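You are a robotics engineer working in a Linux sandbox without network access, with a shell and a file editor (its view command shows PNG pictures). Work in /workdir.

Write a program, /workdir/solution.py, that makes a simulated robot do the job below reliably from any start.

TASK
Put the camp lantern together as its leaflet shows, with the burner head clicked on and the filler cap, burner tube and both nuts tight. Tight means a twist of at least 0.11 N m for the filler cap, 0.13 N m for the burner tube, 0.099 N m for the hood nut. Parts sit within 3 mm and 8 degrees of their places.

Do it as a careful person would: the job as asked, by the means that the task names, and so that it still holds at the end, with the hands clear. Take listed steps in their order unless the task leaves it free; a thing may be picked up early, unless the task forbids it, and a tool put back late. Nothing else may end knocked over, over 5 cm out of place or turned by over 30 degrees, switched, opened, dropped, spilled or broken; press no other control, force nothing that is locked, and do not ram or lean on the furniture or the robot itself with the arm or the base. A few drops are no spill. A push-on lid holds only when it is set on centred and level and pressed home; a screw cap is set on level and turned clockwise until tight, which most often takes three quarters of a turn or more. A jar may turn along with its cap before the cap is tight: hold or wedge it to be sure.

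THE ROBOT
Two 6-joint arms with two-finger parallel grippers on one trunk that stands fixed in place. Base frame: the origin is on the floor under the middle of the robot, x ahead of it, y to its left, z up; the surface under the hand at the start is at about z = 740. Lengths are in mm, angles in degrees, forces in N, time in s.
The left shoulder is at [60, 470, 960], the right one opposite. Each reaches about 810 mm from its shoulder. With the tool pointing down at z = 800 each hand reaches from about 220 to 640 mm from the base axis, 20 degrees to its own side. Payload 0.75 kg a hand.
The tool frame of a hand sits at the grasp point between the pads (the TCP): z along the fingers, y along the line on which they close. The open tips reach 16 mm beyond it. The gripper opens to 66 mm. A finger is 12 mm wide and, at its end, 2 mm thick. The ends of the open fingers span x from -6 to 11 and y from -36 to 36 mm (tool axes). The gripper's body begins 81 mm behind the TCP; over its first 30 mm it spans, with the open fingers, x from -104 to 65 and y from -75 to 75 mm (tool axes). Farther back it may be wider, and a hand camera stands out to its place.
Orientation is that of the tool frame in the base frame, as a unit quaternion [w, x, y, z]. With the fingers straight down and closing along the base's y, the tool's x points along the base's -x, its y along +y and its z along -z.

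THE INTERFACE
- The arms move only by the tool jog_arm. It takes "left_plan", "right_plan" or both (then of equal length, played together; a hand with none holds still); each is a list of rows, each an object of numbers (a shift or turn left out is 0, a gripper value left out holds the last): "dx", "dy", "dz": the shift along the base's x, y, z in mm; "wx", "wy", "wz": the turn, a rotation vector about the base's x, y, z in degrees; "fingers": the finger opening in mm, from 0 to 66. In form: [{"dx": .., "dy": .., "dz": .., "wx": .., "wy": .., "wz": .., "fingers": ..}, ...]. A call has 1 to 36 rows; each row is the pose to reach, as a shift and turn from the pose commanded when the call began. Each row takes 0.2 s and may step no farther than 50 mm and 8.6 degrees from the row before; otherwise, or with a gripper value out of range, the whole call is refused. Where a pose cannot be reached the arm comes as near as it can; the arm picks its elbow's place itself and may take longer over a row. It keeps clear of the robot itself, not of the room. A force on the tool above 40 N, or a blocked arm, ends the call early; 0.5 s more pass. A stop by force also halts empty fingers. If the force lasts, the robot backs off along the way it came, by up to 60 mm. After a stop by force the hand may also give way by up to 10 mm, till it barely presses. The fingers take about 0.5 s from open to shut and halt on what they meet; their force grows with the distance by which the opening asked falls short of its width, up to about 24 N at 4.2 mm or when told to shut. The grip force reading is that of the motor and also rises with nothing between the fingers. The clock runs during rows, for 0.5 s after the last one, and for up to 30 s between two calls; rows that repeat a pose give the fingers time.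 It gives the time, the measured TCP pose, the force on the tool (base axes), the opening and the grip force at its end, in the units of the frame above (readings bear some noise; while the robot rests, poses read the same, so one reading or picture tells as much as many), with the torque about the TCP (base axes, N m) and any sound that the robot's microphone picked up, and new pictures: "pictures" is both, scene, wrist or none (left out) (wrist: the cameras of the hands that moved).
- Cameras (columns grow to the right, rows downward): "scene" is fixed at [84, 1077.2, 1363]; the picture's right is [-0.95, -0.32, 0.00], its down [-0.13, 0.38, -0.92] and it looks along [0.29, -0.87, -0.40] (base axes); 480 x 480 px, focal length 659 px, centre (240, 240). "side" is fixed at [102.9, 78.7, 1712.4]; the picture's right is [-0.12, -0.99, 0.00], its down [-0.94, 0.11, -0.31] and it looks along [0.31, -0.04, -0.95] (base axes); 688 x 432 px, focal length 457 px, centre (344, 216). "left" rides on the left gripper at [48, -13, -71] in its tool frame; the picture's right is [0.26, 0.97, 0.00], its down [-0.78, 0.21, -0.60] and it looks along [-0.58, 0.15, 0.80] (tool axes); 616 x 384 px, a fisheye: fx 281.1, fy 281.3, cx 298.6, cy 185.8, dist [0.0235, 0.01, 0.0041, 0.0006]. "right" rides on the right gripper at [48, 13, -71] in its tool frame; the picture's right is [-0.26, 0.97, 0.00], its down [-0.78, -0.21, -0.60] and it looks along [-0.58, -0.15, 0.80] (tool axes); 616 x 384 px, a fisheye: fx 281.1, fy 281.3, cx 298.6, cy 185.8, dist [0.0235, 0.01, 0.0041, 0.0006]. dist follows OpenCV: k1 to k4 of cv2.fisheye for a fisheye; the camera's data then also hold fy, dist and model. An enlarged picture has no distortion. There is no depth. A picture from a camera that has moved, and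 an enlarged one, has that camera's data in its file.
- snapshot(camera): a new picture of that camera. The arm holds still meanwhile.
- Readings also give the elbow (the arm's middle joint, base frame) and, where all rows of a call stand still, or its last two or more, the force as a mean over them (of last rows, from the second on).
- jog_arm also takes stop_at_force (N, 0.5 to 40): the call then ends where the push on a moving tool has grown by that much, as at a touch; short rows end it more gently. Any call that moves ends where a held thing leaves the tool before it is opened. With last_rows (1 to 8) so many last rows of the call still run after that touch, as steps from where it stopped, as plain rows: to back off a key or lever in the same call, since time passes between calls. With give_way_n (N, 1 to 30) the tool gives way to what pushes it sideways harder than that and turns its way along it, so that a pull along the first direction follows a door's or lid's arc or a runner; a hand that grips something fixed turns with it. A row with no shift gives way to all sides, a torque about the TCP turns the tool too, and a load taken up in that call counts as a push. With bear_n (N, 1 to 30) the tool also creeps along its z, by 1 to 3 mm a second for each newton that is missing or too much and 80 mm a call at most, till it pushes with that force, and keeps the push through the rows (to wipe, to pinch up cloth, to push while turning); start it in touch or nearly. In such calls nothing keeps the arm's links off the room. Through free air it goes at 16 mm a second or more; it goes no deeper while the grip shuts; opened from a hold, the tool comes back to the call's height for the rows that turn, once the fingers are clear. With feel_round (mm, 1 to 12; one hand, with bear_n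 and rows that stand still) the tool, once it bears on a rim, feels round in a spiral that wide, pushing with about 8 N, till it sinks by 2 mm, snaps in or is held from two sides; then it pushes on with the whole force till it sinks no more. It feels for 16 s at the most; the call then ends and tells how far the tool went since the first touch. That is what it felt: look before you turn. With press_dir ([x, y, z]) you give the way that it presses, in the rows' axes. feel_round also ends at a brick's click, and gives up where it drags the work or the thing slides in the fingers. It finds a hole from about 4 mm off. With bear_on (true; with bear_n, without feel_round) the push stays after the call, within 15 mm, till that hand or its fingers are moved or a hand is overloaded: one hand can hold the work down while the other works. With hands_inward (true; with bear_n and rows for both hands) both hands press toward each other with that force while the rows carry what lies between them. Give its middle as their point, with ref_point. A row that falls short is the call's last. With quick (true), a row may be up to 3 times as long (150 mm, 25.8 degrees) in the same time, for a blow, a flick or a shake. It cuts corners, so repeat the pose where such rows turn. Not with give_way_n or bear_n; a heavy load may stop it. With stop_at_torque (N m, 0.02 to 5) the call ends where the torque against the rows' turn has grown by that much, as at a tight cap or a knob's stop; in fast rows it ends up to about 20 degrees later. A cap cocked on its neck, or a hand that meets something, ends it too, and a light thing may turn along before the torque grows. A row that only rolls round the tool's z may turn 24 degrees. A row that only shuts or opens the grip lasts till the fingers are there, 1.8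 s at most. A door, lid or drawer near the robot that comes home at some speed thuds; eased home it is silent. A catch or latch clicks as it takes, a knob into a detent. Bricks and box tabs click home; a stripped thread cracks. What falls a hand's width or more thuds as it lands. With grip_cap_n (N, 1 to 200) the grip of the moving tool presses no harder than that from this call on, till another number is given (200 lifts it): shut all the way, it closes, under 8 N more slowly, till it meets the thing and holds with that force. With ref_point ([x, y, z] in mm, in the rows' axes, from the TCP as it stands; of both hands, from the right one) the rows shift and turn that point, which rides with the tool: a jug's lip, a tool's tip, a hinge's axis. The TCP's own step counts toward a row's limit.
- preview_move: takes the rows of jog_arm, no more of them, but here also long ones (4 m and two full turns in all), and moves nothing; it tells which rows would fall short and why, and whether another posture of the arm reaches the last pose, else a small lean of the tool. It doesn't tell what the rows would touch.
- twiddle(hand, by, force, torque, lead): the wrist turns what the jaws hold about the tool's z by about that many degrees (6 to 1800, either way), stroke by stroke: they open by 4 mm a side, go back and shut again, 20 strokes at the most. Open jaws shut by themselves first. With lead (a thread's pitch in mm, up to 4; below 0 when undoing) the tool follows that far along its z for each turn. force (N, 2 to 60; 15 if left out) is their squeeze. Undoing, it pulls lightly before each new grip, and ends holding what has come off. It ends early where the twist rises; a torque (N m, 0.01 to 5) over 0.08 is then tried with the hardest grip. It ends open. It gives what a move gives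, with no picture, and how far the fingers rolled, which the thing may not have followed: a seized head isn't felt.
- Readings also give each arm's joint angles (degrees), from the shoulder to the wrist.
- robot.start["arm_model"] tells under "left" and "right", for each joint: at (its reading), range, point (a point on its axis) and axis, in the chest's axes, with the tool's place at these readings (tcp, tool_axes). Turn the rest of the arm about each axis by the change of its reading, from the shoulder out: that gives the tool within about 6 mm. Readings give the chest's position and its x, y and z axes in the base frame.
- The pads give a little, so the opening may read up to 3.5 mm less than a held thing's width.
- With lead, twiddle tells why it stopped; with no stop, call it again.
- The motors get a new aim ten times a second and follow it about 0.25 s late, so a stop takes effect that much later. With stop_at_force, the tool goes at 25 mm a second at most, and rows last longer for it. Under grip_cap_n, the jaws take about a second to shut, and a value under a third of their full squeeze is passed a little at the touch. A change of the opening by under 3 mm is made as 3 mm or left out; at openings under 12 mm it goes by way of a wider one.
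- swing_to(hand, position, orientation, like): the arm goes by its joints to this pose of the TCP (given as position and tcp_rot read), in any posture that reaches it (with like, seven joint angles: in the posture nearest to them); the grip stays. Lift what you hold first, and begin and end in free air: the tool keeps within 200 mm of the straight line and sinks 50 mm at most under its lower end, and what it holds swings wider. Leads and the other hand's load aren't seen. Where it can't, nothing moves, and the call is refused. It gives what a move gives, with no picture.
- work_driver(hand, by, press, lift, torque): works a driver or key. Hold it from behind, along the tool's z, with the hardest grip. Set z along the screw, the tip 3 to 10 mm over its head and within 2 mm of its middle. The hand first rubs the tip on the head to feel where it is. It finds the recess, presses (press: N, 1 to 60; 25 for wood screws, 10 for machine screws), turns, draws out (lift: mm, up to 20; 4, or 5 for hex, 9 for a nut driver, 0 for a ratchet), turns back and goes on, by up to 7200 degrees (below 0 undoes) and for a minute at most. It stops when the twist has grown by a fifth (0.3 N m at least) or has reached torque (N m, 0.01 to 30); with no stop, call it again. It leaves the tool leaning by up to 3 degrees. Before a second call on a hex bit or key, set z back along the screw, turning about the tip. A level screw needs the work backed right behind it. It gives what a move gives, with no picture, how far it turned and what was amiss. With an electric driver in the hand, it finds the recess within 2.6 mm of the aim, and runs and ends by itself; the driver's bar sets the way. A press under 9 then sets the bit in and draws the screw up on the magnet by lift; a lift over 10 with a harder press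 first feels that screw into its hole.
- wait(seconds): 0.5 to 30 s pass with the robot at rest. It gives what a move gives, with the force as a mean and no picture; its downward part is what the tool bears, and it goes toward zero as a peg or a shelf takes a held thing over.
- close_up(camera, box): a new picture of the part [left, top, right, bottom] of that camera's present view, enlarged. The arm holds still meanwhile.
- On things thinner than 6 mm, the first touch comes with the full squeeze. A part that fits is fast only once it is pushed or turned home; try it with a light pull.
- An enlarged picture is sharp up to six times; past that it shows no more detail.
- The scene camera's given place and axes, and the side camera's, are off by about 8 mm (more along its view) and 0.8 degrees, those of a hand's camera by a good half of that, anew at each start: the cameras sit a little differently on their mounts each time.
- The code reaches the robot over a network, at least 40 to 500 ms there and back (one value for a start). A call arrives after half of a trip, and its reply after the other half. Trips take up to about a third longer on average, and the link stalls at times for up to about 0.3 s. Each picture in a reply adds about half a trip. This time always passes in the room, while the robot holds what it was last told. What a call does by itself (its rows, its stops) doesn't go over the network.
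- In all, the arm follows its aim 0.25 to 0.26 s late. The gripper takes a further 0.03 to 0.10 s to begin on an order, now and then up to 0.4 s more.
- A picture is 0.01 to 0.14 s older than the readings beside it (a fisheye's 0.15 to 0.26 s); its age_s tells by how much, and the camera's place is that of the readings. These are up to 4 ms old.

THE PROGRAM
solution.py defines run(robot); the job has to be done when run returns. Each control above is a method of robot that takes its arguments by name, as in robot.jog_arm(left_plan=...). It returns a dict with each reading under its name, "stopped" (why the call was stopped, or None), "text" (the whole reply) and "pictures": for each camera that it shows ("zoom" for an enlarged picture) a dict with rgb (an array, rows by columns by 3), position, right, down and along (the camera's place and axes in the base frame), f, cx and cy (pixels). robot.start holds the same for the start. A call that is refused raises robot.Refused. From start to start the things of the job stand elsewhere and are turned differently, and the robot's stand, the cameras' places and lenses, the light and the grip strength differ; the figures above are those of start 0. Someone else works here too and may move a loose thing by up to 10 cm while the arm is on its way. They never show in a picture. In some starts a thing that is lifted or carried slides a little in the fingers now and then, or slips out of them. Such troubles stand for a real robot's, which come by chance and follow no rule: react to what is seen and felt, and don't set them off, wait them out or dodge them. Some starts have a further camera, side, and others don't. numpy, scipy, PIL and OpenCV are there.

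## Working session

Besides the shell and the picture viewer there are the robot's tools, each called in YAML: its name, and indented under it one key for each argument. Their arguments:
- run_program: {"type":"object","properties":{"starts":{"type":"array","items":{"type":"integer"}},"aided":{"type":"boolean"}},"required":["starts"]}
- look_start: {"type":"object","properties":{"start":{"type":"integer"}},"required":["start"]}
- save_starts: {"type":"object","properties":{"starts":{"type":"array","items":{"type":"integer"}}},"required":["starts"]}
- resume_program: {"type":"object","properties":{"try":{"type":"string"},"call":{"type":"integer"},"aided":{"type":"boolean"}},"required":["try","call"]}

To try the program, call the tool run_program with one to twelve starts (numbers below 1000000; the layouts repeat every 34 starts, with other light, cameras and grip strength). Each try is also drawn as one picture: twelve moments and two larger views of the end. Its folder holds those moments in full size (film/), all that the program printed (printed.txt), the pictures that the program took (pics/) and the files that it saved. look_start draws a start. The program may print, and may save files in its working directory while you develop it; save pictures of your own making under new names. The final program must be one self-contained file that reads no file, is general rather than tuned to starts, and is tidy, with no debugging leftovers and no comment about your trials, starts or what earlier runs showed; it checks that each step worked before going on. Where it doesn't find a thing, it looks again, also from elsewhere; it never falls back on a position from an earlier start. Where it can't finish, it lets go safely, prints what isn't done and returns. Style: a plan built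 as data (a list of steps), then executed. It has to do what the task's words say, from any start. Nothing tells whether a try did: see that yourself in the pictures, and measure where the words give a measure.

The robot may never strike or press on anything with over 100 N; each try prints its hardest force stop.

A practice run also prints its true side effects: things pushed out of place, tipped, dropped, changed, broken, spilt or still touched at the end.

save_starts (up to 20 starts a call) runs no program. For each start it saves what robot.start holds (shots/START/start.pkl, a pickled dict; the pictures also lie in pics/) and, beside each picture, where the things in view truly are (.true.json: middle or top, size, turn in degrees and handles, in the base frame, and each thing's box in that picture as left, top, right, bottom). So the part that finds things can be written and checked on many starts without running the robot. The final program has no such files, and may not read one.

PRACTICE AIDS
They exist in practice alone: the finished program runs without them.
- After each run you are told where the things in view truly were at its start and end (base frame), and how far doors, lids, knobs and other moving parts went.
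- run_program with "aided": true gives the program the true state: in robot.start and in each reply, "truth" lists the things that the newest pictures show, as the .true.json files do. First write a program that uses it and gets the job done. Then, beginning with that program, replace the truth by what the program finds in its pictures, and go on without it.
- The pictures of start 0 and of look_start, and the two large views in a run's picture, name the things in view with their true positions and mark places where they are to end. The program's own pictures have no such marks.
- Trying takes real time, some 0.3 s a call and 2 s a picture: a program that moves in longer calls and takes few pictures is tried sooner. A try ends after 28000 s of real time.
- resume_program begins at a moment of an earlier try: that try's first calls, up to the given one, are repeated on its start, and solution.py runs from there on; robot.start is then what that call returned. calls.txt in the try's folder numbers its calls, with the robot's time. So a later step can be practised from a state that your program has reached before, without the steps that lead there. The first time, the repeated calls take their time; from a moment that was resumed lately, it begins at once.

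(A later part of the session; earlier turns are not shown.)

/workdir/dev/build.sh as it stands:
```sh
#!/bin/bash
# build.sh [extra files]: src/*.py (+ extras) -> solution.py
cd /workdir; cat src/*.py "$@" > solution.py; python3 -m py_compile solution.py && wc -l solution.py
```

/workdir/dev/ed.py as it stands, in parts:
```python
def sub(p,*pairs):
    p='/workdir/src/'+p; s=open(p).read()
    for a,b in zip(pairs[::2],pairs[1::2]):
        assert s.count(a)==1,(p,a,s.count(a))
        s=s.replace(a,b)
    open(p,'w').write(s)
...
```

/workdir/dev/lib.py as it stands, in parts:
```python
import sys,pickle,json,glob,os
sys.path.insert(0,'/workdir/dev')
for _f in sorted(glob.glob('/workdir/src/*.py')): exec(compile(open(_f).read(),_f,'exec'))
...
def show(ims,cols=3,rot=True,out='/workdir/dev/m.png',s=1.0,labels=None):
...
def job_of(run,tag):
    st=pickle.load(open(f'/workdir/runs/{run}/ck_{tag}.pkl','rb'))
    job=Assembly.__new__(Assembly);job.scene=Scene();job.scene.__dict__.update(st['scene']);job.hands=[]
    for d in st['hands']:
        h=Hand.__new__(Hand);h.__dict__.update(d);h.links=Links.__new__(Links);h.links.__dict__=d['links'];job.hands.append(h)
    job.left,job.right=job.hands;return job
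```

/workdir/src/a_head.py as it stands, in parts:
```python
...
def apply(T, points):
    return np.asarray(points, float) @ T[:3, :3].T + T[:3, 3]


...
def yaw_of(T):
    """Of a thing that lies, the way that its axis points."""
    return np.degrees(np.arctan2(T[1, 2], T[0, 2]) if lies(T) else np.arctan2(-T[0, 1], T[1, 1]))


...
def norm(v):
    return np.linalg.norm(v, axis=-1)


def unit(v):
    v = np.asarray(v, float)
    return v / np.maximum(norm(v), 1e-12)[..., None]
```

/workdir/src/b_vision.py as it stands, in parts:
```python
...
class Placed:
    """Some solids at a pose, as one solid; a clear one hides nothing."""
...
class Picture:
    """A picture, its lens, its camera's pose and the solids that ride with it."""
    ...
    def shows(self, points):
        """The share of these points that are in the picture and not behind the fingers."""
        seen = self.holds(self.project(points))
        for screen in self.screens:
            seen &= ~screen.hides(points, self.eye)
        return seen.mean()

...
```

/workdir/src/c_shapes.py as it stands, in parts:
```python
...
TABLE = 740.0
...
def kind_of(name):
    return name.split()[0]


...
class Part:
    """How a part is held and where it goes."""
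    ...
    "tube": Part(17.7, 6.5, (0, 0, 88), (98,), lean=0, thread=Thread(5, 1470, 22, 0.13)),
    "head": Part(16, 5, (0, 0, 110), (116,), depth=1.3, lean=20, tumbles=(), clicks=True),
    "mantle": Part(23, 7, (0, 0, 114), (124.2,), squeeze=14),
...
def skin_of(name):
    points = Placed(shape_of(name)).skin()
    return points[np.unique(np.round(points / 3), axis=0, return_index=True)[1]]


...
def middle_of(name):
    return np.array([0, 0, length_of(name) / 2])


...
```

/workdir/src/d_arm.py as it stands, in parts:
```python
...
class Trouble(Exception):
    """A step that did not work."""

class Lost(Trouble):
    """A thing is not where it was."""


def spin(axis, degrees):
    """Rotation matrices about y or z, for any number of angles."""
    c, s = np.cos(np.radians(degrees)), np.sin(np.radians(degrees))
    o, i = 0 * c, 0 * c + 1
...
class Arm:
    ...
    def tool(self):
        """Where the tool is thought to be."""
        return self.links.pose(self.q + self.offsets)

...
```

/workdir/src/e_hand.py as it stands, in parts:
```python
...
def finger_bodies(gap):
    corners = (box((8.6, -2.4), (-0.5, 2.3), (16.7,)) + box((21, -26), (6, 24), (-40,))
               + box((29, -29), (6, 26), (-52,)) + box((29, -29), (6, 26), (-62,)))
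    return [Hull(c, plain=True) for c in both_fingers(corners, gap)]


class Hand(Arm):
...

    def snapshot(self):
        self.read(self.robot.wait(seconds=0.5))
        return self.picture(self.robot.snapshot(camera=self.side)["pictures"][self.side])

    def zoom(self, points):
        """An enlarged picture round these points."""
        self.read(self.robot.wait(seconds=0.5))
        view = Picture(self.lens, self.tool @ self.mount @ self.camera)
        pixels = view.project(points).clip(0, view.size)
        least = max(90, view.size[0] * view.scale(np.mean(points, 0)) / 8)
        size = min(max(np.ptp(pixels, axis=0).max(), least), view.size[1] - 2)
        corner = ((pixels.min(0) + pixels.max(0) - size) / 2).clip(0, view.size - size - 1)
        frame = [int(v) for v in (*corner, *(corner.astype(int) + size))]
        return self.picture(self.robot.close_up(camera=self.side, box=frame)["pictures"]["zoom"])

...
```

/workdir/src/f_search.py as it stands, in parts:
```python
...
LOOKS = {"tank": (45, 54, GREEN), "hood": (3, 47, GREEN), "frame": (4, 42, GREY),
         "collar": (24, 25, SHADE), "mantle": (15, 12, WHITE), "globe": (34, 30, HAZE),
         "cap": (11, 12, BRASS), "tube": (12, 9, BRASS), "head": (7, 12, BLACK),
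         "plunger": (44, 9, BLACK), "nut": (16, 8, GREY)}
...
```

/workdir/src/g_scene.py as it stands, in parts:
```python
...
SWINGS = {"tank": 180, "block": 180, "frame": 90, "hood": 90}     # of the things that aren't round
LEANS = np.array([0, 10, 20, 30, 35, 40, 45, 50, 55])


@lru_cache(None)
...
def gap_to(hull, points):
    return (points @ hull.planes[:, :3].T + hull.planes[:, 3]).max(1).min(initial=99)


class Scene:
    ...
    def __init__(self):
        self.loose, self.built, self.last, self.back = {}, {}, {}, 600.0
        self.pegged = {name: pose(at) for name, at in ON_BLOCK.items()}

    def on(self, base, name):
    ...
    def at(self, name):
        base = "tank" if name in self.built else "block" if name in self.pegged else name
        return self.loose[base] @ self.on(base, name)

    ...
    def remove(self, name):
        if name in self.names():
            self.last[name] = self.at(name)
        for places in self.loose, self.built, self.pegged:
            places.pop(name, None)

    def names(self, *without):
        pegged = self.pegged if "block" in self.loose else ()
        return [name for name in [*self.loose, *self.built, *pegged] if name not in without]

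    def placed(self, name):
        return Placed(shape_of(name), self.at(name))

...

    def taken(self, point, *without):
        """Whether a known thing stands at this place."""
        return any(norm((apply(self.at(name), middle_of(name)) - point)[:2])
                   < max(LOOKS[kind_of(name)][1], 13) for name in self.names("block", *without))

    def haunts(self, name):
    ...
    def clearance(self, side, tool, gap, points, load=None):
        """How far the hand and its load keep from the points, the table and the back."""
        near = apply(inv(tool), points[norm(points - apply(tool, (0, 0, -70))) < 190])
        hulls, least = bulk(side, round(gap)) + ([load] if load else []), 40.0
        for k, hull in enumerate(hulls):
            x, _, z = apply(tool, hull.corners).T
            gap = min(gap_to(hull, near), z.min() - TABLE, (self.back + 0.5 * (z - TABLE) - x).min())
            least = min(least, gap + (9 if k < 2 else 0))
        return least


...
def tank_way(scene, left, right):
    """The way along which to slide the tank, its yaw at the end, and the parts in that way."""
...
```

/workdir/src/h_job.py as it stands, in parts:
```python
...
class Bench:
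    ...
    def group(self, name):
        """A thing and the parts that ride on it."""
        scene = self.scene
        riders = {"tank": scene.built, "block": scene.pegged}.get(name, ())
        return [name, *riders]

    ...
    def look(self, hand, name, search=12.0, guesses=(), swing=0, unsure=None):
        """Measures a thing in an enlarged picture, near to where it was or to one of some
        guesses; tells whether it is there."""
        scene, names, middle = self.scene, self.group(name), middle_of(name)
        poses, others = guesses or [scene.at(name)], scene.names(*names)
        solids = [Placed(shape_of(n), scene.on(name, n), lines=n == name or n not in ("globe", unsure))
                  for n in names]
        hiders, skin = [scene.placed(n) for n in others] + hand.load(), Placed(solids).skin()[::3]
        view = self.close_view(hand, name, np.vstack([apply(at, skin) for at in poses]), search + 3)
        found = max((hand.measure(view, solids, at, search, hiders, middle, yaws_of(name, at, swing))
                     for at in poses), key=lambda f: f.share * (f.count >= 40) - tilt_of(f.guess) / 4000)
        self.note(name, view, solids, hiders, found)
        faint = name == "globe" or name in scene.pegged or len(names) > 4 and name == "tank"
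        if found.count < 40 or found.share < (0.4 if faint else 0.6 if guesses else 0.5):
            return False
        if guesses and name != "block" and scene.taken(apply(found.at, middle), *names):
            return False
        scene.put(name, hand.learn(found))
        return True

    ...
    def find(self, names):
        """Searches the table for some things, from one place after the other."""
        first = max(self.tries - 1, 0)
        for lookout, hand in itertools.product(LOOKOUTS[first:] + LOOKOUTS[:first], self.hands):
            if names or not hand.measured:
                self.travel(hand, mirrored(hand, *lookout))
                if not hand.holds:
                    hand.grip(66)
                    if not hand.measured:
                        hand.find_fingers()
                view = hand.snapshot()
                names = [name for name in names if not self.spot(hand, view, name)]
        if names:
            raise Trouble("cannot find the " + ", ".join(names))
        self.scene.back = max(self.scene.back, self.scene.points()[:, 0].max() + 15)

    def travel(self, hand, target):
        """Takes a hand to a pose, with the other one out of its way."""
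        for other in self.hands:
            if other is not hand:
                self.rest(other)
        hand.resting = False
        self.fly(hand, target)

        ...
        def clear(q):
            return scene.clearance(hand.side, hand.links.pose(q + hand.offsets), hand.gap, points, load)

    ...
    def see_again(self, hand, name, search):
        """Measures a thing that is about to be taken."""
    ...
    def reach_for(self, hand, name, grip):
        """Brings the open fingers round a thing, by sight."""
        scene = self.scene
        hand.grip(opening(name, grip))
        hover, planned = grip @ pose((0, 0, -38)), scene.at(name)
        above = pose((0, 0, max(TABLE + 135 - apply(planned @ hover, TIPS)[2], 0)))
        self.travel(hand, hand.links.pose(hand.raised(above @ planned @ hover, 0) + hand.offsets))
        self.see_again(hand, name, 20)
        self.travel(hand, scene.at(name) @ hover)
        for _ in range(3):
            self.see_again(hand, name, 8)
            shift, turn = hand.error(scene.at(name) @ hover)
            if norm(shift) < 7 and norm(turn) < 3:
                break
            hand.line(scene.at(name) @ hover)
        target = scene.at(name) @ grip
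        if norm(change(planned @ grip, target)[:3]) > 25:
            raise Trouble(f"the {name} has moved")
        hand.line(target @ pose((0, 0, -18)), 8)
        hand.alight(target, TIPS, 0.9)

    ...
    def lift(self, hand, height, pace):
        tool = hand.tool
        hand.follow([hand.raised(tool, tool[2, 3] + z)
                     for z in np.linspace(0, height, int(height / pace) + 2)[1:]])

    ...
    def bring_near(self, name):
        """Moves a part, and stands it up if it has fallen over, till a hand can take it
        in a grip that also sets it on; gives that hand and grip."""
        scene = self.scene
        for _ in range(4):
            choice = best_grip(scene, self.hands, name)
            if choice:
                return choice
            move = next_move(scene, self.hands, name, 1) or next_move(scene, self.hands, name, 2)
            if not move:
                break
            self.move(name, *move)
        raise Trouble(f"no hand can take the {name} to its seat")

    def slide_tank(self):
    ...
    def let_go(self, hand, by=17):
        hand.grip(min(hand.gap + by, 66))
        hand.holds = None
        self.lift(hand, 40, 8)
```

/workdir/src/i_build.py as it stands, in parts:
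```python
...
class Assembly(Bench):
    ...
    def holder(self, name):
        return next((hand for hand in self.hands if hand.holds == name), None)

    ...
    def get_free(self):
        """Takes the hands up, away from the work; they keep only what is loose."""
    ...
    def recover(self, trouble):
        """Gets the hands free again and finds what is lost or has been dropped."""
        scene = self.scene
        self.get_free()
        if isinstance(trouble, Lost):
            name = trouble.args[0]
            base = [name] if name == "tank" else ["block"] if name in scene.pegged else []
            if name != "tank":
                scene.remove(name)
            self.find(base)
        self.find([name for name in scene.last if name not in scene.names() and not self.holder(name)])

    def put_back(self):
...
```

```bash
cd /workdir; cat dev/fl.py dev/ed.py; python3 dev/fl.py 040 | cut -c1-170 | head -70
```

```text
import sys,re,glob
# finds: for each search, the shares tried and the accepted one
for d in sorted(glob.glob(f'/workdir/runs/{sys.argv[1]}*')):
    L=open(d+'/out.txt').read().split('\n');on=False;cur=[];print('##',d[-3:])
    for i,l in enumerate(L):
        if ' DROP ' in l: print('  ',re.sub(r'\[[-\d. ]+\] ','',l[l.index('DROP'):]).replace('.0','')[:120])
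        if ' wide ' in l: on=True;cur.append('|')
        elif ' look ' in l and on:
            m=re.search(r'\[(\d+).*look (.*?) share (\S+) n (\d+) at \[(.*?)\] \S+ (tilt \d+)?',l);p=[int(float(x)) for x in m[5].split()]
            if 'offsets' in L[i+1]: cur.append(f'**{m[1]}:{m[2]} {m[3]} n{m[4]} {p} {m[6] or ""}**')
            elif float(m[3])>.42: cur.append(f'{m[2][:2]}{m[3][1:]}@{p[0]},{p[1]}')
            else: cur.append('.')
        elif on and re.search(r'\] (take|====|TROUBLE|END)',l):
            on=False;s=' '.join(cur).replace('. ','.')
            if not('**' in s and ':tank' in s and len(sys.argv)<3): print('     ',s[:420])
            cur=[]
def sub(p,*pairs):
    p='/workdir/src/'+p; s=open(p).read()
    for a,b in zip(pairs[::2],pairs[1::2]):
        assert s.count(a)==1,(p,a,s.count(a))
        s=s.replace(a,b)
    open(p,'w').write(s)
def cut(p,a,b,new):
    p='/workdir/src/'+p; s=open(p).read(); i=s.index(a); j=s.index(b,i) if b else len(s)
    open(p,'w').write(s[:i]+new+s[j:])
## 130
   DROP mantle [([662, 295, 752], 90)]
      | | ...**208:mantle 0.86 n108 [670, 278, 752] tilt 88**
      |
      |
      |
      |
   DROP plunger [([436, 166, 748], 84)]
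      | | ....**278:plunger 0.74 n283 [447, 180, 743] tilt 84**
      |
      |
      |
      |
      |
   DROP nut 1 [([395, 127, 748], 90), ([530, 276, 777], 0)]
      | | ...nu.86@528,271 nu.52@519,200 **360:nut 1 0.69 n48 [664, 283, 747] tilt 91**
      |
      |
      |
   DROP head [([395, 218, 754], 57)]
      | | ......| **436:head 0.63 n55 [394, 240, 736] **
      | | ......| ....| ......| .....| ....he.43@369,212 .| ....| ......| .....| .| .....| ...| he.57@383,232 he.47@476,136 ...he.55@529,192 | ......| **644:head 0.65 n57
      | | ......| ....he.45@651,323 | ......| ....| ......| .....| ...| .....| ...| ...he.59@521,190 .| ......| **824:head 0.60 n57 [385, 260, 743] **
      | | ......| ....| ......| .....| he.50@571,437 ...| .....| ...| .....| ......| he.57@383,237 ...he.52@416,177 | ......| ....| .....| .....
      | | ......| .....| he.46@572,438 .he.52@581,456 .| .....| ...| .....| .....| **1154:head 0.65 n57 [379, 252, 744] **
## 131
   DROP nut 1 [([456, 228, 775], 90), ([498, 245, 777], 0)]
      | | **149:nut 1 0.75 n191 [460, 229, 773] tilt 90**
      |
      | | .nu.48@729,304 **225:nut 1 0.66 n137 [783, -48, 776] **
      |
      |
      |
      |
      |
      |
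      |
## 132
   DROP collar [([554, 122, 754], 180)]
      | | .**134:collar 0.86 n597 [548, 117, 740] **
      | | co.85@545,130 co.85@546,130 co.43@714,256 co.43@519,341 co.48@516,339 | **178:collar 0.92 n205 [550, 139, 741] **
   DROP head [([462, 74, 747], 0)]
      | | ..**248:head 0.78 n255 [453, 72, 741] **
      |
   DROP tube [([301, 155, 749], 90)]
      | | ....tu.55@738,139 **344:tube 0.73 n112 [735, 245, 755] tilt 88**
      |
      |
      |
      |
   DROP globe [([390, -192, 769], 90)]
      | | **392:globe 0.65 n146 [335, -190, 771] tilt 91**
      | | **419:globe 0.41 n582 [511, 343, 768] tilt 89**
      |
      |
      |
## 133
   DROP tube [([391, 122, 776], 90)]
      | | ....tu.47@823,15 .| ...tu.58@328,51 ..| ..**264:tube 0.74 n250 [405, 131, 776] tilt 90**
      |
      |
      | he.83@288,213
      |
      | | | | | .| | ..| | ....| | | | bl.47@536,-430 bl.49@580,-403 bl.46@564,-402 .|
      | |
      |
      | |
      |
      |
      |
```

```bash
cd /workdir; cat dev/p2.py
```

```text
from s1 import *
import time
class R: pass
class Dry(Assembly):
    def move(s,name,hand,grip,at): s.out+=f' MOVE {name}:{hand.side[0]}{lean_of(grip):.0f}{"e"*int(endwise(grip))}->{at[:2,3].astype(int)}t{tilt_of(at):.0f}'; s.scene.remove(name); s.scene.put(name,at)
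def mk(s,noise,rng):
    r=R();r.start=start(s);j=Dry(r);sc=j.scene;j.out=''
    for n,a in true_poses(truth(s)):
        if n=='tank' or n in('block','collar','frame','mantle','globe','hood'): sc.loose[n]=pose((*rng.normal(0,noise,2),0))@a
    for h in j.hands: h.offsets=rng.normal(0,noise/6,6)*(.3,.3,.5,1,.5,1)
    sc.back=sc.points()[:,0].max()+15
    return j
def one(a):
    s,noise,seed=a;rng=np.random.default_rng(seed*100+s)
    t=time.time();j=mk(s,noise,rng);sc,H=j.scene,j.hands
    try:
        way,TURN,block=tank_way(sc,*H)
        j.out=f"{s}"
        for n in block: j.put_aside(n,way)
        if not any(ways_to_take(sc,h,'tank') for h in H): j.out+=' TANK NONE'
        sc.loose['tank']=upright((*way[-1],740),TURN)
        for n in list(PARTS)[1:]:
            b=j.bring_near(n)
            ln=lean_of(b[1]);v=max(v for v,_ in ways_to_seat(sc,b[0],n,b[1]))
            if ln>42 or v<18: j.out+=f" {n}:{b[0].side[0]}{ln:.0f}"+(f'({v:.0f})' if v<18 else '')
            sc.remove(n); sc.built[n]=pose(PARTS[n].seat)
    except Trouble as e: j.out+=f' FAIL {e}'
    return j.out+' %.0fs'%(time.time()-t)
if __name__=='__main__':
  from multiprocessing import Pool
  for o in Pool(2).imap(one,[(s,float(sys.argv[1]),int(sys.argv[2])) for s in [int(a) for a in sys.argv[3:]] or range(34)]): print(o,flush=True)
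```

```bash
cd /workdir; cat > /tmp/ed1.py <<'EOF'
import sys; sys.path.insert(0,'/workdir/dev')
from ed import *
sub('c_shapes.py','"head": Part(16, 5,','"head": Part(16, 6.5,')
sub('d_arm.py','''class Lost(Trouble):
    """A thing is not where it was."""
''','''class Lost(Trouble):
    """A thing is not where it was thought to be."""

    def __init__(self, name, message="the {} is not where it was"):
        super().__init__(message.format(name))
        self.name = name
''')
sub('g_scene.py','''        """How far the hand and its load keep from the points, the table and the back."""''',
'''        """How far the hand and its load keep from the points, the table, the back and
        the robot's trunk."""''',
'''            gap = min(gap_to(hull, near), z.min() - TABLE, (self.back + 0.5 * (z - TABLE) - x).min())
''','''            gap = min(gap_to(hull, near), z.min() - TABLE, x.min() - TRUNK,
                      (self.back + 0.5 * (z - TABLE) - x).min())
''',
'''LEANS = np.array([0, 10, 20, 30, 35, 40, 45, 50, 55])
''','''LEANS = np.array([0, 10, 20, 30, 35, 40, 45, 50, 55])
TRUNK = 115.0       # how far the robot's own front stands out
''',
'''        self.loose, self.built, self.last, self.back = {}, {}, {}, 600.0
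''','''        self.loose, self.built, self.last, self.back = {}, {}, {}, 600.0
        self.doubted = []       # places where a search has taken something else for a part
''',
'''    def taken(self, point, *without):
        """Whether a known thing stands at this place."""
        return any(norm((apply(self.at(name), middle_of(name)) - point)[:2])
                   < max(LOOKS[kind_of(name)][1], 13) for name in self.names("block", *without))
''','''    def taken(self, eye, point, *without):
        """Whether what is seen at a point is a known thing, or was not what it seemed."""
        known = [(apply(self.at(name), middle_of(name)), max(LOOKS[kind_of(name)][1], 13))
                 for name in self.names("block", *without)] + [(p, 25) for p in self.doubted]
        return any(norm((middle - point)[:2]) < radius
                   or radius < 26 and norm(np.cross(middle - eye, unit(point - eye))) < 12
                   for middle, radius in known)
''')
sub('e_hand.py','''    def snapshot(self):
''','''    def outlook(self, hiders=()):
        """The wide view as it is now, for telling what a picture would show."""
        return Picture(self.lens, self.tool @ self.mount @ self.camera,
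                       [Placed(finger_bodies(self.gap), self.tool), *hiders])

    def snapshot(self):
''','''        view = Picture(self.lens, self.tool @ self.mount @ self.camera)
        pixels''','''        view = self.outlook()
        pixels''')
sub('h_job.py','''        if found.count < 40 or found.share < (0.4 if faint else 0.6 if guesses else 0.5):
            return False
        if guesses and name != "block" and scene.taken(apply(found.at, middle), *names):
            return False
''','''        if found.count < 40 + 40 * bool(guesses) or found.share < 0.5 + 0.1 * (bool(guesses) - faint):
            return False
        if guesses and name != "block" and scene.taken(view.eye, apply(found.at, middle), *names):
            return False
''',
'''        self.see_again(hand, name, 20)
        self.travel(hand, scene.at(name) @ hover)
''','''        view = hand.outlook([scene.placed(n) for n in scene.names(*self.group(name))])
        if name not in scene.loose or view.shows(apply(planned, skin_of(name))) > 0.5:
            self.see_again(hand, name, 20)
        self.travel(hand, scene.at(name) @ hover)
''',
'''        raise Trouble(f"no hand can take the {name} to its seat")
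''','''        scene.doubted.append(apply(scene.at(name), middle_of(name)))
        raise Lost(name, "no hand can take the {} to its seat")
''',
'''        if names:
            raise Trouble("cannot find''','''        self.scene.doubted.clear()
        if names:
            raise Trouble("cannot find''')
sub('i_build.py','''                self.lift(hand, 40, 8)

    def recover''','''                if hand.tool[2, 3] < TABLE + 230:
                    self.lift(hand, 40, 8)

    def recover''',
'''            name = trouble.args[0]
            base = [name] if name == "tank" else ["block"] if name in scene.pegged else []
            if name != "tank":
                scene.remove(name)
            self.find(base)
        self.find([name for name in scene.last if name not in scene.names() and not self.holder(name)])
''','''            name = trouble.name
            sought = [name] if name == "tank" else ["block"] if name in scene.pegged else []
            if name != "tank":
                scene.remove(name)
        self.find(sought + [n for n in scene.last if n not in scene.names() and not self.holder(n)])
''','''        scene = self.scene
        self.get_free()
        if isinstance''','''        scene, sought = self.scene, []
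        self.get_free()
        if isinstance''')
EOF
python3 /tmp/ed1.py; dev/build.sh dev/debug.py; grep -n "look globe" runs/03[78]*/out.txt | awk -F'share' '{print $2}' | awk '{print $1}' | sort | uniq -c | head -20; cat dev/s1.py | head -30; grep -e '=====' -e MOVED -e 'take' runs/040_start136/out.txt | head -12
```

```text
2096 solution.py
      1 0.05
      1 0.07
      1 0.08
      3 0.09
      7 0.10
      3 0.11
      1 0.12
      2 0.13
      3 0.14
      1 0.15
      2 0.16
      1 0.21
      1 0.24
      1 0.26
      1 0.28
      1 0.47
      1 0.55
      2 0.56
      1 0.57
      1 0.58
from lib import *
from layouts import truth,start
from t8 import true_poses,tool
import time
def allviews():
    for s in (0,5,19,23,26,28):
        for v in views(f'/workdir/runs/015_start{s}'): yield s,v
def startviews():
    for s in range(34):
        S=start(s)
        for h in('left','right'):
            d=S['pictures'][h];T=tool(S,h);p=Picture(d,camera_pose(d),[Placed(finger_bodies(66),T)]);p.tag=h;p.tool=T;p.gap=66
            yield s,p
def aligned(s,p):
    tp=true_poses(truth(s));O=pose((450,0,750))
    sol=[Placed(SHAPES[n],inv(O)@a) for n,a in tp if n!='globe']
    D=spread(20,20,8,3,3,3)
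    f=fit([p],sol,O,D,search=40);f=fit([p],sol,f.at,D)
    return [(n,f.at@inv(O)@a) for n,a in tp],f.share
if __name__=='__main__':
    C={}
    for s,p in list(allviews())[::2]+list(startviews()):
        tp,sh=aligned(s,p)
        if sh<.5: continue
        L=np.log(p.rgb.astype('f4')+6)
        g=np.mgrid[300:700:10,-300:300:10,740:741].reshape(3,-1).T*1.;g=g[p.holds(p.project(g))];g=g[~p.screens[0].hides(g,p.eye)]
        F=lambda c:np.stack([c.mean(-1),c[...,0]-c[...,1],c[...,2]-c[...,1]],-1)
        c=F(p.colours(p.project(g),L));t=np.median(c,0)
        C.setdefault('table',[]).append(t);C.setdefault('tablemad',[]).append(np.median(abs(c-t),0))
        for n,a in tp:
[0 0s] ========= find the parts
[46 80s] ========= slide the tank within reach
[84 155s] ========= drop cap
[84 155s] take cap left lean 0 at [332.43  96.03]
[124 221s] take cap left lean 130 at [397.28 120.84]
[130 242s] TROUBLE Lost('cap') | see_again < reach_for < take < _take2 < move < bring_near < fetch < carry_out
[140 262s] take cap left lean 130 at [396.36 120.66]
[146 281s] TROUBLE Lost('cap') | see_again < reach_for < take < _take2 < move < bring_near < fetch < carry_out
[158 302s] take cap left lean 140 at [394.78 120.14]
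[194 374s] MOVED cap left lean 140  [333.5  291.06] tilt 90
[194 374s] take cap left lean 50 at [331.92 292.53]
[228 433s] MOVED cap left lean 50  [335. 250.] tilt 0
```

```bash
cd /workdir/dev; cat lib.py | head -50; cat > /tmp/a.py <<'EOF'
import sys; sys.path.insert(0,'/workdir/dev')
from p2 import *
import pickle
j=job_of('/workdir/runs/040_start136','slide') if 'job_of' in globals() else None
sc=j.scene
for n in sc.names(): print(n,sc.at(n)[:2,3].round(),round(yaw_of(sc.at(n))))
way,yaw,b=tank_way(sc,*j.hands); print(way[::6],way[-1],yaw,b)
print([h.links.shoulder for h in j.hands])
EOF
python3 /tmp/a.py
```

```text
import sys,pickle,json,glob,os
sys.path.insert(0,'/workdir/dev')
for _f in sorted(glob.glob('/workdir/src/*.py')): exec(compile(open(_f).read(),_f,'exec'))
np.set_printoptions(suppress=True,linewidth=200,precision=2)
def load(run):
    d=glob.glob(f'/workdir/runs/{run:03d}_*')[0]
    L=pickle.load(open(d+'/log.pkl','rb'))
    for l in L:
        if 'png' in l: l['pic']['rgb']=cv2.imdecode(l['png'],1)
    return L
def draw(p,things,others=(),sp=5.0,z=1,cols=((255,0,255),(0,255,255),(255,255,0),(0,255,0)),crop=None,gain=1.0):
    im=cv2.resize((p.rgb*float(gain)).clip(0,255).astype('u1'),None,fx=z,fy=z,interpolation=cv2.INTER_CUBIC)
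    for i,t in enumerate(things):
        x,_,_=p.visible_edges(t,[o for o in list(things)+list(others) if o is not t],sp)
        for u in (p.project(x)+.5)*z-.5: cv2.circle(im,(int(u[0]*8),int(u[1]*8)),5,cols[i%len(cols)],-1,cv2.LINE_AA,3)
    if crop is not None: im=im[int(crop[1]*z):int(crop[3]*z),int(crop[0]*z):int(crop[2]*z)]
    return im
def show(ims,cols=3,rot=True,out='/workdir/dev/m.png',s=1.0,labels=None):
    h=max(i.shape[0] for i in ims);w=max(i.shape[1] for i in ims)
    M=np.zeros((h*((len(ims)+cols-1)//cols),w*cols,3),'u1')
    for k,i in enumerate(ims):
        i=np.ascontiguousarray(i[::-1,::-1] if rot else i)
        if labels: cv2.putText(i,str(labels[k]),(4,22),0,0.7,(255,255,0),2)
        M[k//cols*h:k//cols*h+i.shape[0],k%cols*w:k%cols*w+i.shape[1]]=i
    if s!=1: M=cv2.resize(M,None,fx=s,fy=s,interpolation=cv2.INTER_AREA)
    cv2.imwrite(out,M[...,::-1])
def rays(p,uv):
    uv=np.asarray(uv,float)
    return unit(np.concatenate([(uv-p.centre)/p.f,np.ones(uv.shape[:-1]+(1,))],-1))@p.at[:3,:3].T
def views(d):
    out=[]
    d='/workdir/runs/'+d.split('runs/')[-1] if isinstance(d,str) else glob.glob(f'/workdir/runs/{d:03d}_*')[0]
    f=open(d+'/views.pkl','rb')
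    while True:
        try: v=pickle.load(f)
        except EOFError: break
        p=Picture(dict(rgb=cv2.imdecode(v['png'],1),f=v['f'][0],fy=v['f'][1],cx=v['centre'][0]+.5,cy=v['centre'][1]+.5,dist=v['dist']),v['at'])
        p.__dict__.update({k:x for k,x in v.items() if k not in('png','f','centre','dist','at')})
        if 'gap' in v: p.screens=[Placed(finger_bodies(v['gap']),v['tool'])]
        out.append(p)
    return out
class _R:
    start={}
def job_of(run,tag):
    st=pickle.load(open(f'/workdir/runs/{run}/ck_{tag}.pkl','rb'))
    job=Assembly.__new__(Assembly);job.scene=Scene();job.scene.__dict__.update(st['scene']);job.hands=[]
    for d in st['hands']:
        h=Hand.__new__(Hand);h.__dict__.update(d);h.links=Links.__new__(Links);h.links.__dict__=d['links'];job.hands.append(h)
    job.left,job.right=job.hands;return jobTraceback (most recent call last):
  File "/tmp/a.py", line 4, in <module>
    j=job_of('/workdir/runs/040_start136','slide') if 'job_of' in globals() else None
      ~~~~~~^^^^^^^^^^^^^^^^^^^^^^^^^^^^^^^^^^^^^^
  File "/workdir/dev/lib.py", line 45, in job_of
    st=pickle.load(open(f'/workdir/runs/{run}/ck_{tag}.pkl','rb'))
                   ~~~~^^^^^^^^^^^^^^^^^^^^^^^^^^^^^^^^^^^^^^^^^^
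FileNotFoundError: [Errno 2] No such file or directory: '/workdir/runs//workdir/runs/040_start136/ck_slide.pkl'
```

```bash
cd /workdir/dev; sed -i "s#/workdir/runs/040_start136#040_start136#" /tmp/a.py; python3 /tmp/a.py; sed -n '/slide the tank/,/drop cap/p' ../runs/040_start136/out.txt | grep -e 'offsets' | cut -c1-140
```

```text
tank [529.  49.] 0
block [370.  99.] 4
frame [394. -55.] 1
collar [589. 296.] 0
mantle [624. 163.] 0
hood [ 572. -121.] 13
globe [ 538. -264.] 0
plunger [328. 154.] 4
cap [332.  96.] 4
tube [337.  38.] 4
nut 1 [404. 160.] 4
nut 2 [408. 102.] 4
head [413.  44.] 4
[[530.  50.]
 [535.  80.]
 [535. 110.]
 [535. 140.]
 [535. 170.]
 [505. 220.]
 [475. 255.]] [475. 255.] -20.0 []
[array([ 59.9, 470. , 960.2]), array([  59.9, -470. ,  960.2])]
[51 96s]    offsets left [-0.75  0.13 -0.06  1.34 -0.02 -0.94] at [528.93  47.93 740.  ]
[54 101s]    offsets left [-0.76  0.14 -0.07  1.35 -0.03 -0.96] at [528.97  47.88 740.  ]
[66 122s]    offsets left [-0.78  0.32 -0.52  1.37  0.3  -1.1 ] at [525.09 184.46 740.  ]
[70 130s]    offsets left [-0.72  0.25 -0.46  1.27  0.25 -0.99] at [524.84 185.75 740.  ]
[73 136s]    offsets left [-0.7   0.38 -0.67  1.22  0.37 -0.95] at [525.37 185.55 740.  ]
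[84 155s]    offsets left [-0.72  0.38 -0.65  1.25  0.38 -0.97] at [473.01 256.11 740.  ]
```

```bash
cd /workdir/dev; sed -i 's/j.out=f"{s}"/j.out=f"{s} T{way[-1].astype(int)}{TURN:.0f}"/' p2.py; time python3 p2.py 2 2 | cut -c1-220
```

```text
0 T[475 255]-20 MOVE globe:r0->[270 -80]t0 MOVE hood:r20->[ 285 -100]t0 18s
1 T[300  40]-20 10s
2 T[300  45]-20 9s
3 T[305  45]-20 8s
4 T[285  70]-20 MOVE frame:r0->[ 335 -115]t0 10s
5 T[530 255]-20 MOVE collar:l0->[400 285]t0 MOVE globe:r0->[270 -55]t0 MOVE hood:r20->[285 -75]t0 21s
6 T[285 -20]-55 MOVE frame:r0->[ 320 -190]t0 12s
7 T[305  45]-20 8s
8 T[285  65]-20 10s
9 T[305  45]-20 10s
10 T[305  45]-20 8s
11 T[305  45]-20 10s
12 T[305  45]-20 mantle:l50 7s
13 T[305  45]-20 9s
14 T[300  45]-20 10s
15 T[290  35]-20 mantle:l50 10s
16 T[305  45]-20 11s
17 T[285  65]-20 MOVE frame:r0->[ 355 -135]t0 9s
18 T[285  30]-20 MOVE frame:r0->[ 420 -170]t0 9s
19 T[285   0]-20 MOVE frame:r0->[ 415 -200]t0 10s
20 T[310  45]-20 MOVE frame:r0->[ 300 -145]t0 10s
21 T[305  45]-20 7s
22 T[290  50]-20 9s
23 T[305  45]-20 7s
24 T[505 195]-20 MOVE mantle:l0->[405 300]t0 MOVE globe:r0->[270 -50]t0 MOVE hood:r20->[285 -70]t0 21s
25 T[285  10]-20 MOVE frame:r0->[ 340 -175]t0 10s
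26 T[465 255]-20 frame:l55 MOVE globe:r0->[270 -80]t0 MOVE hood:r30->[ 285 -100]t0 19s
27 T[305  45]-20 11s
28 T[305  45]-20 9s
29 T[305  45]-20 8s
30 T[300  40]-20 10s
31 T[285 -20]-55 MOVE globe:r10->[ 625 -290]t0 11s
32 T[305  45]-20 9s
33 T[285  75]-20 mantle:l45 8s
real	2m59.975s
user	5m56.493s
sys	0m0.319s
```

```bash
cd /workdir; dev/build.sh dev/debug.py
```

```text
2096 solution.py
```

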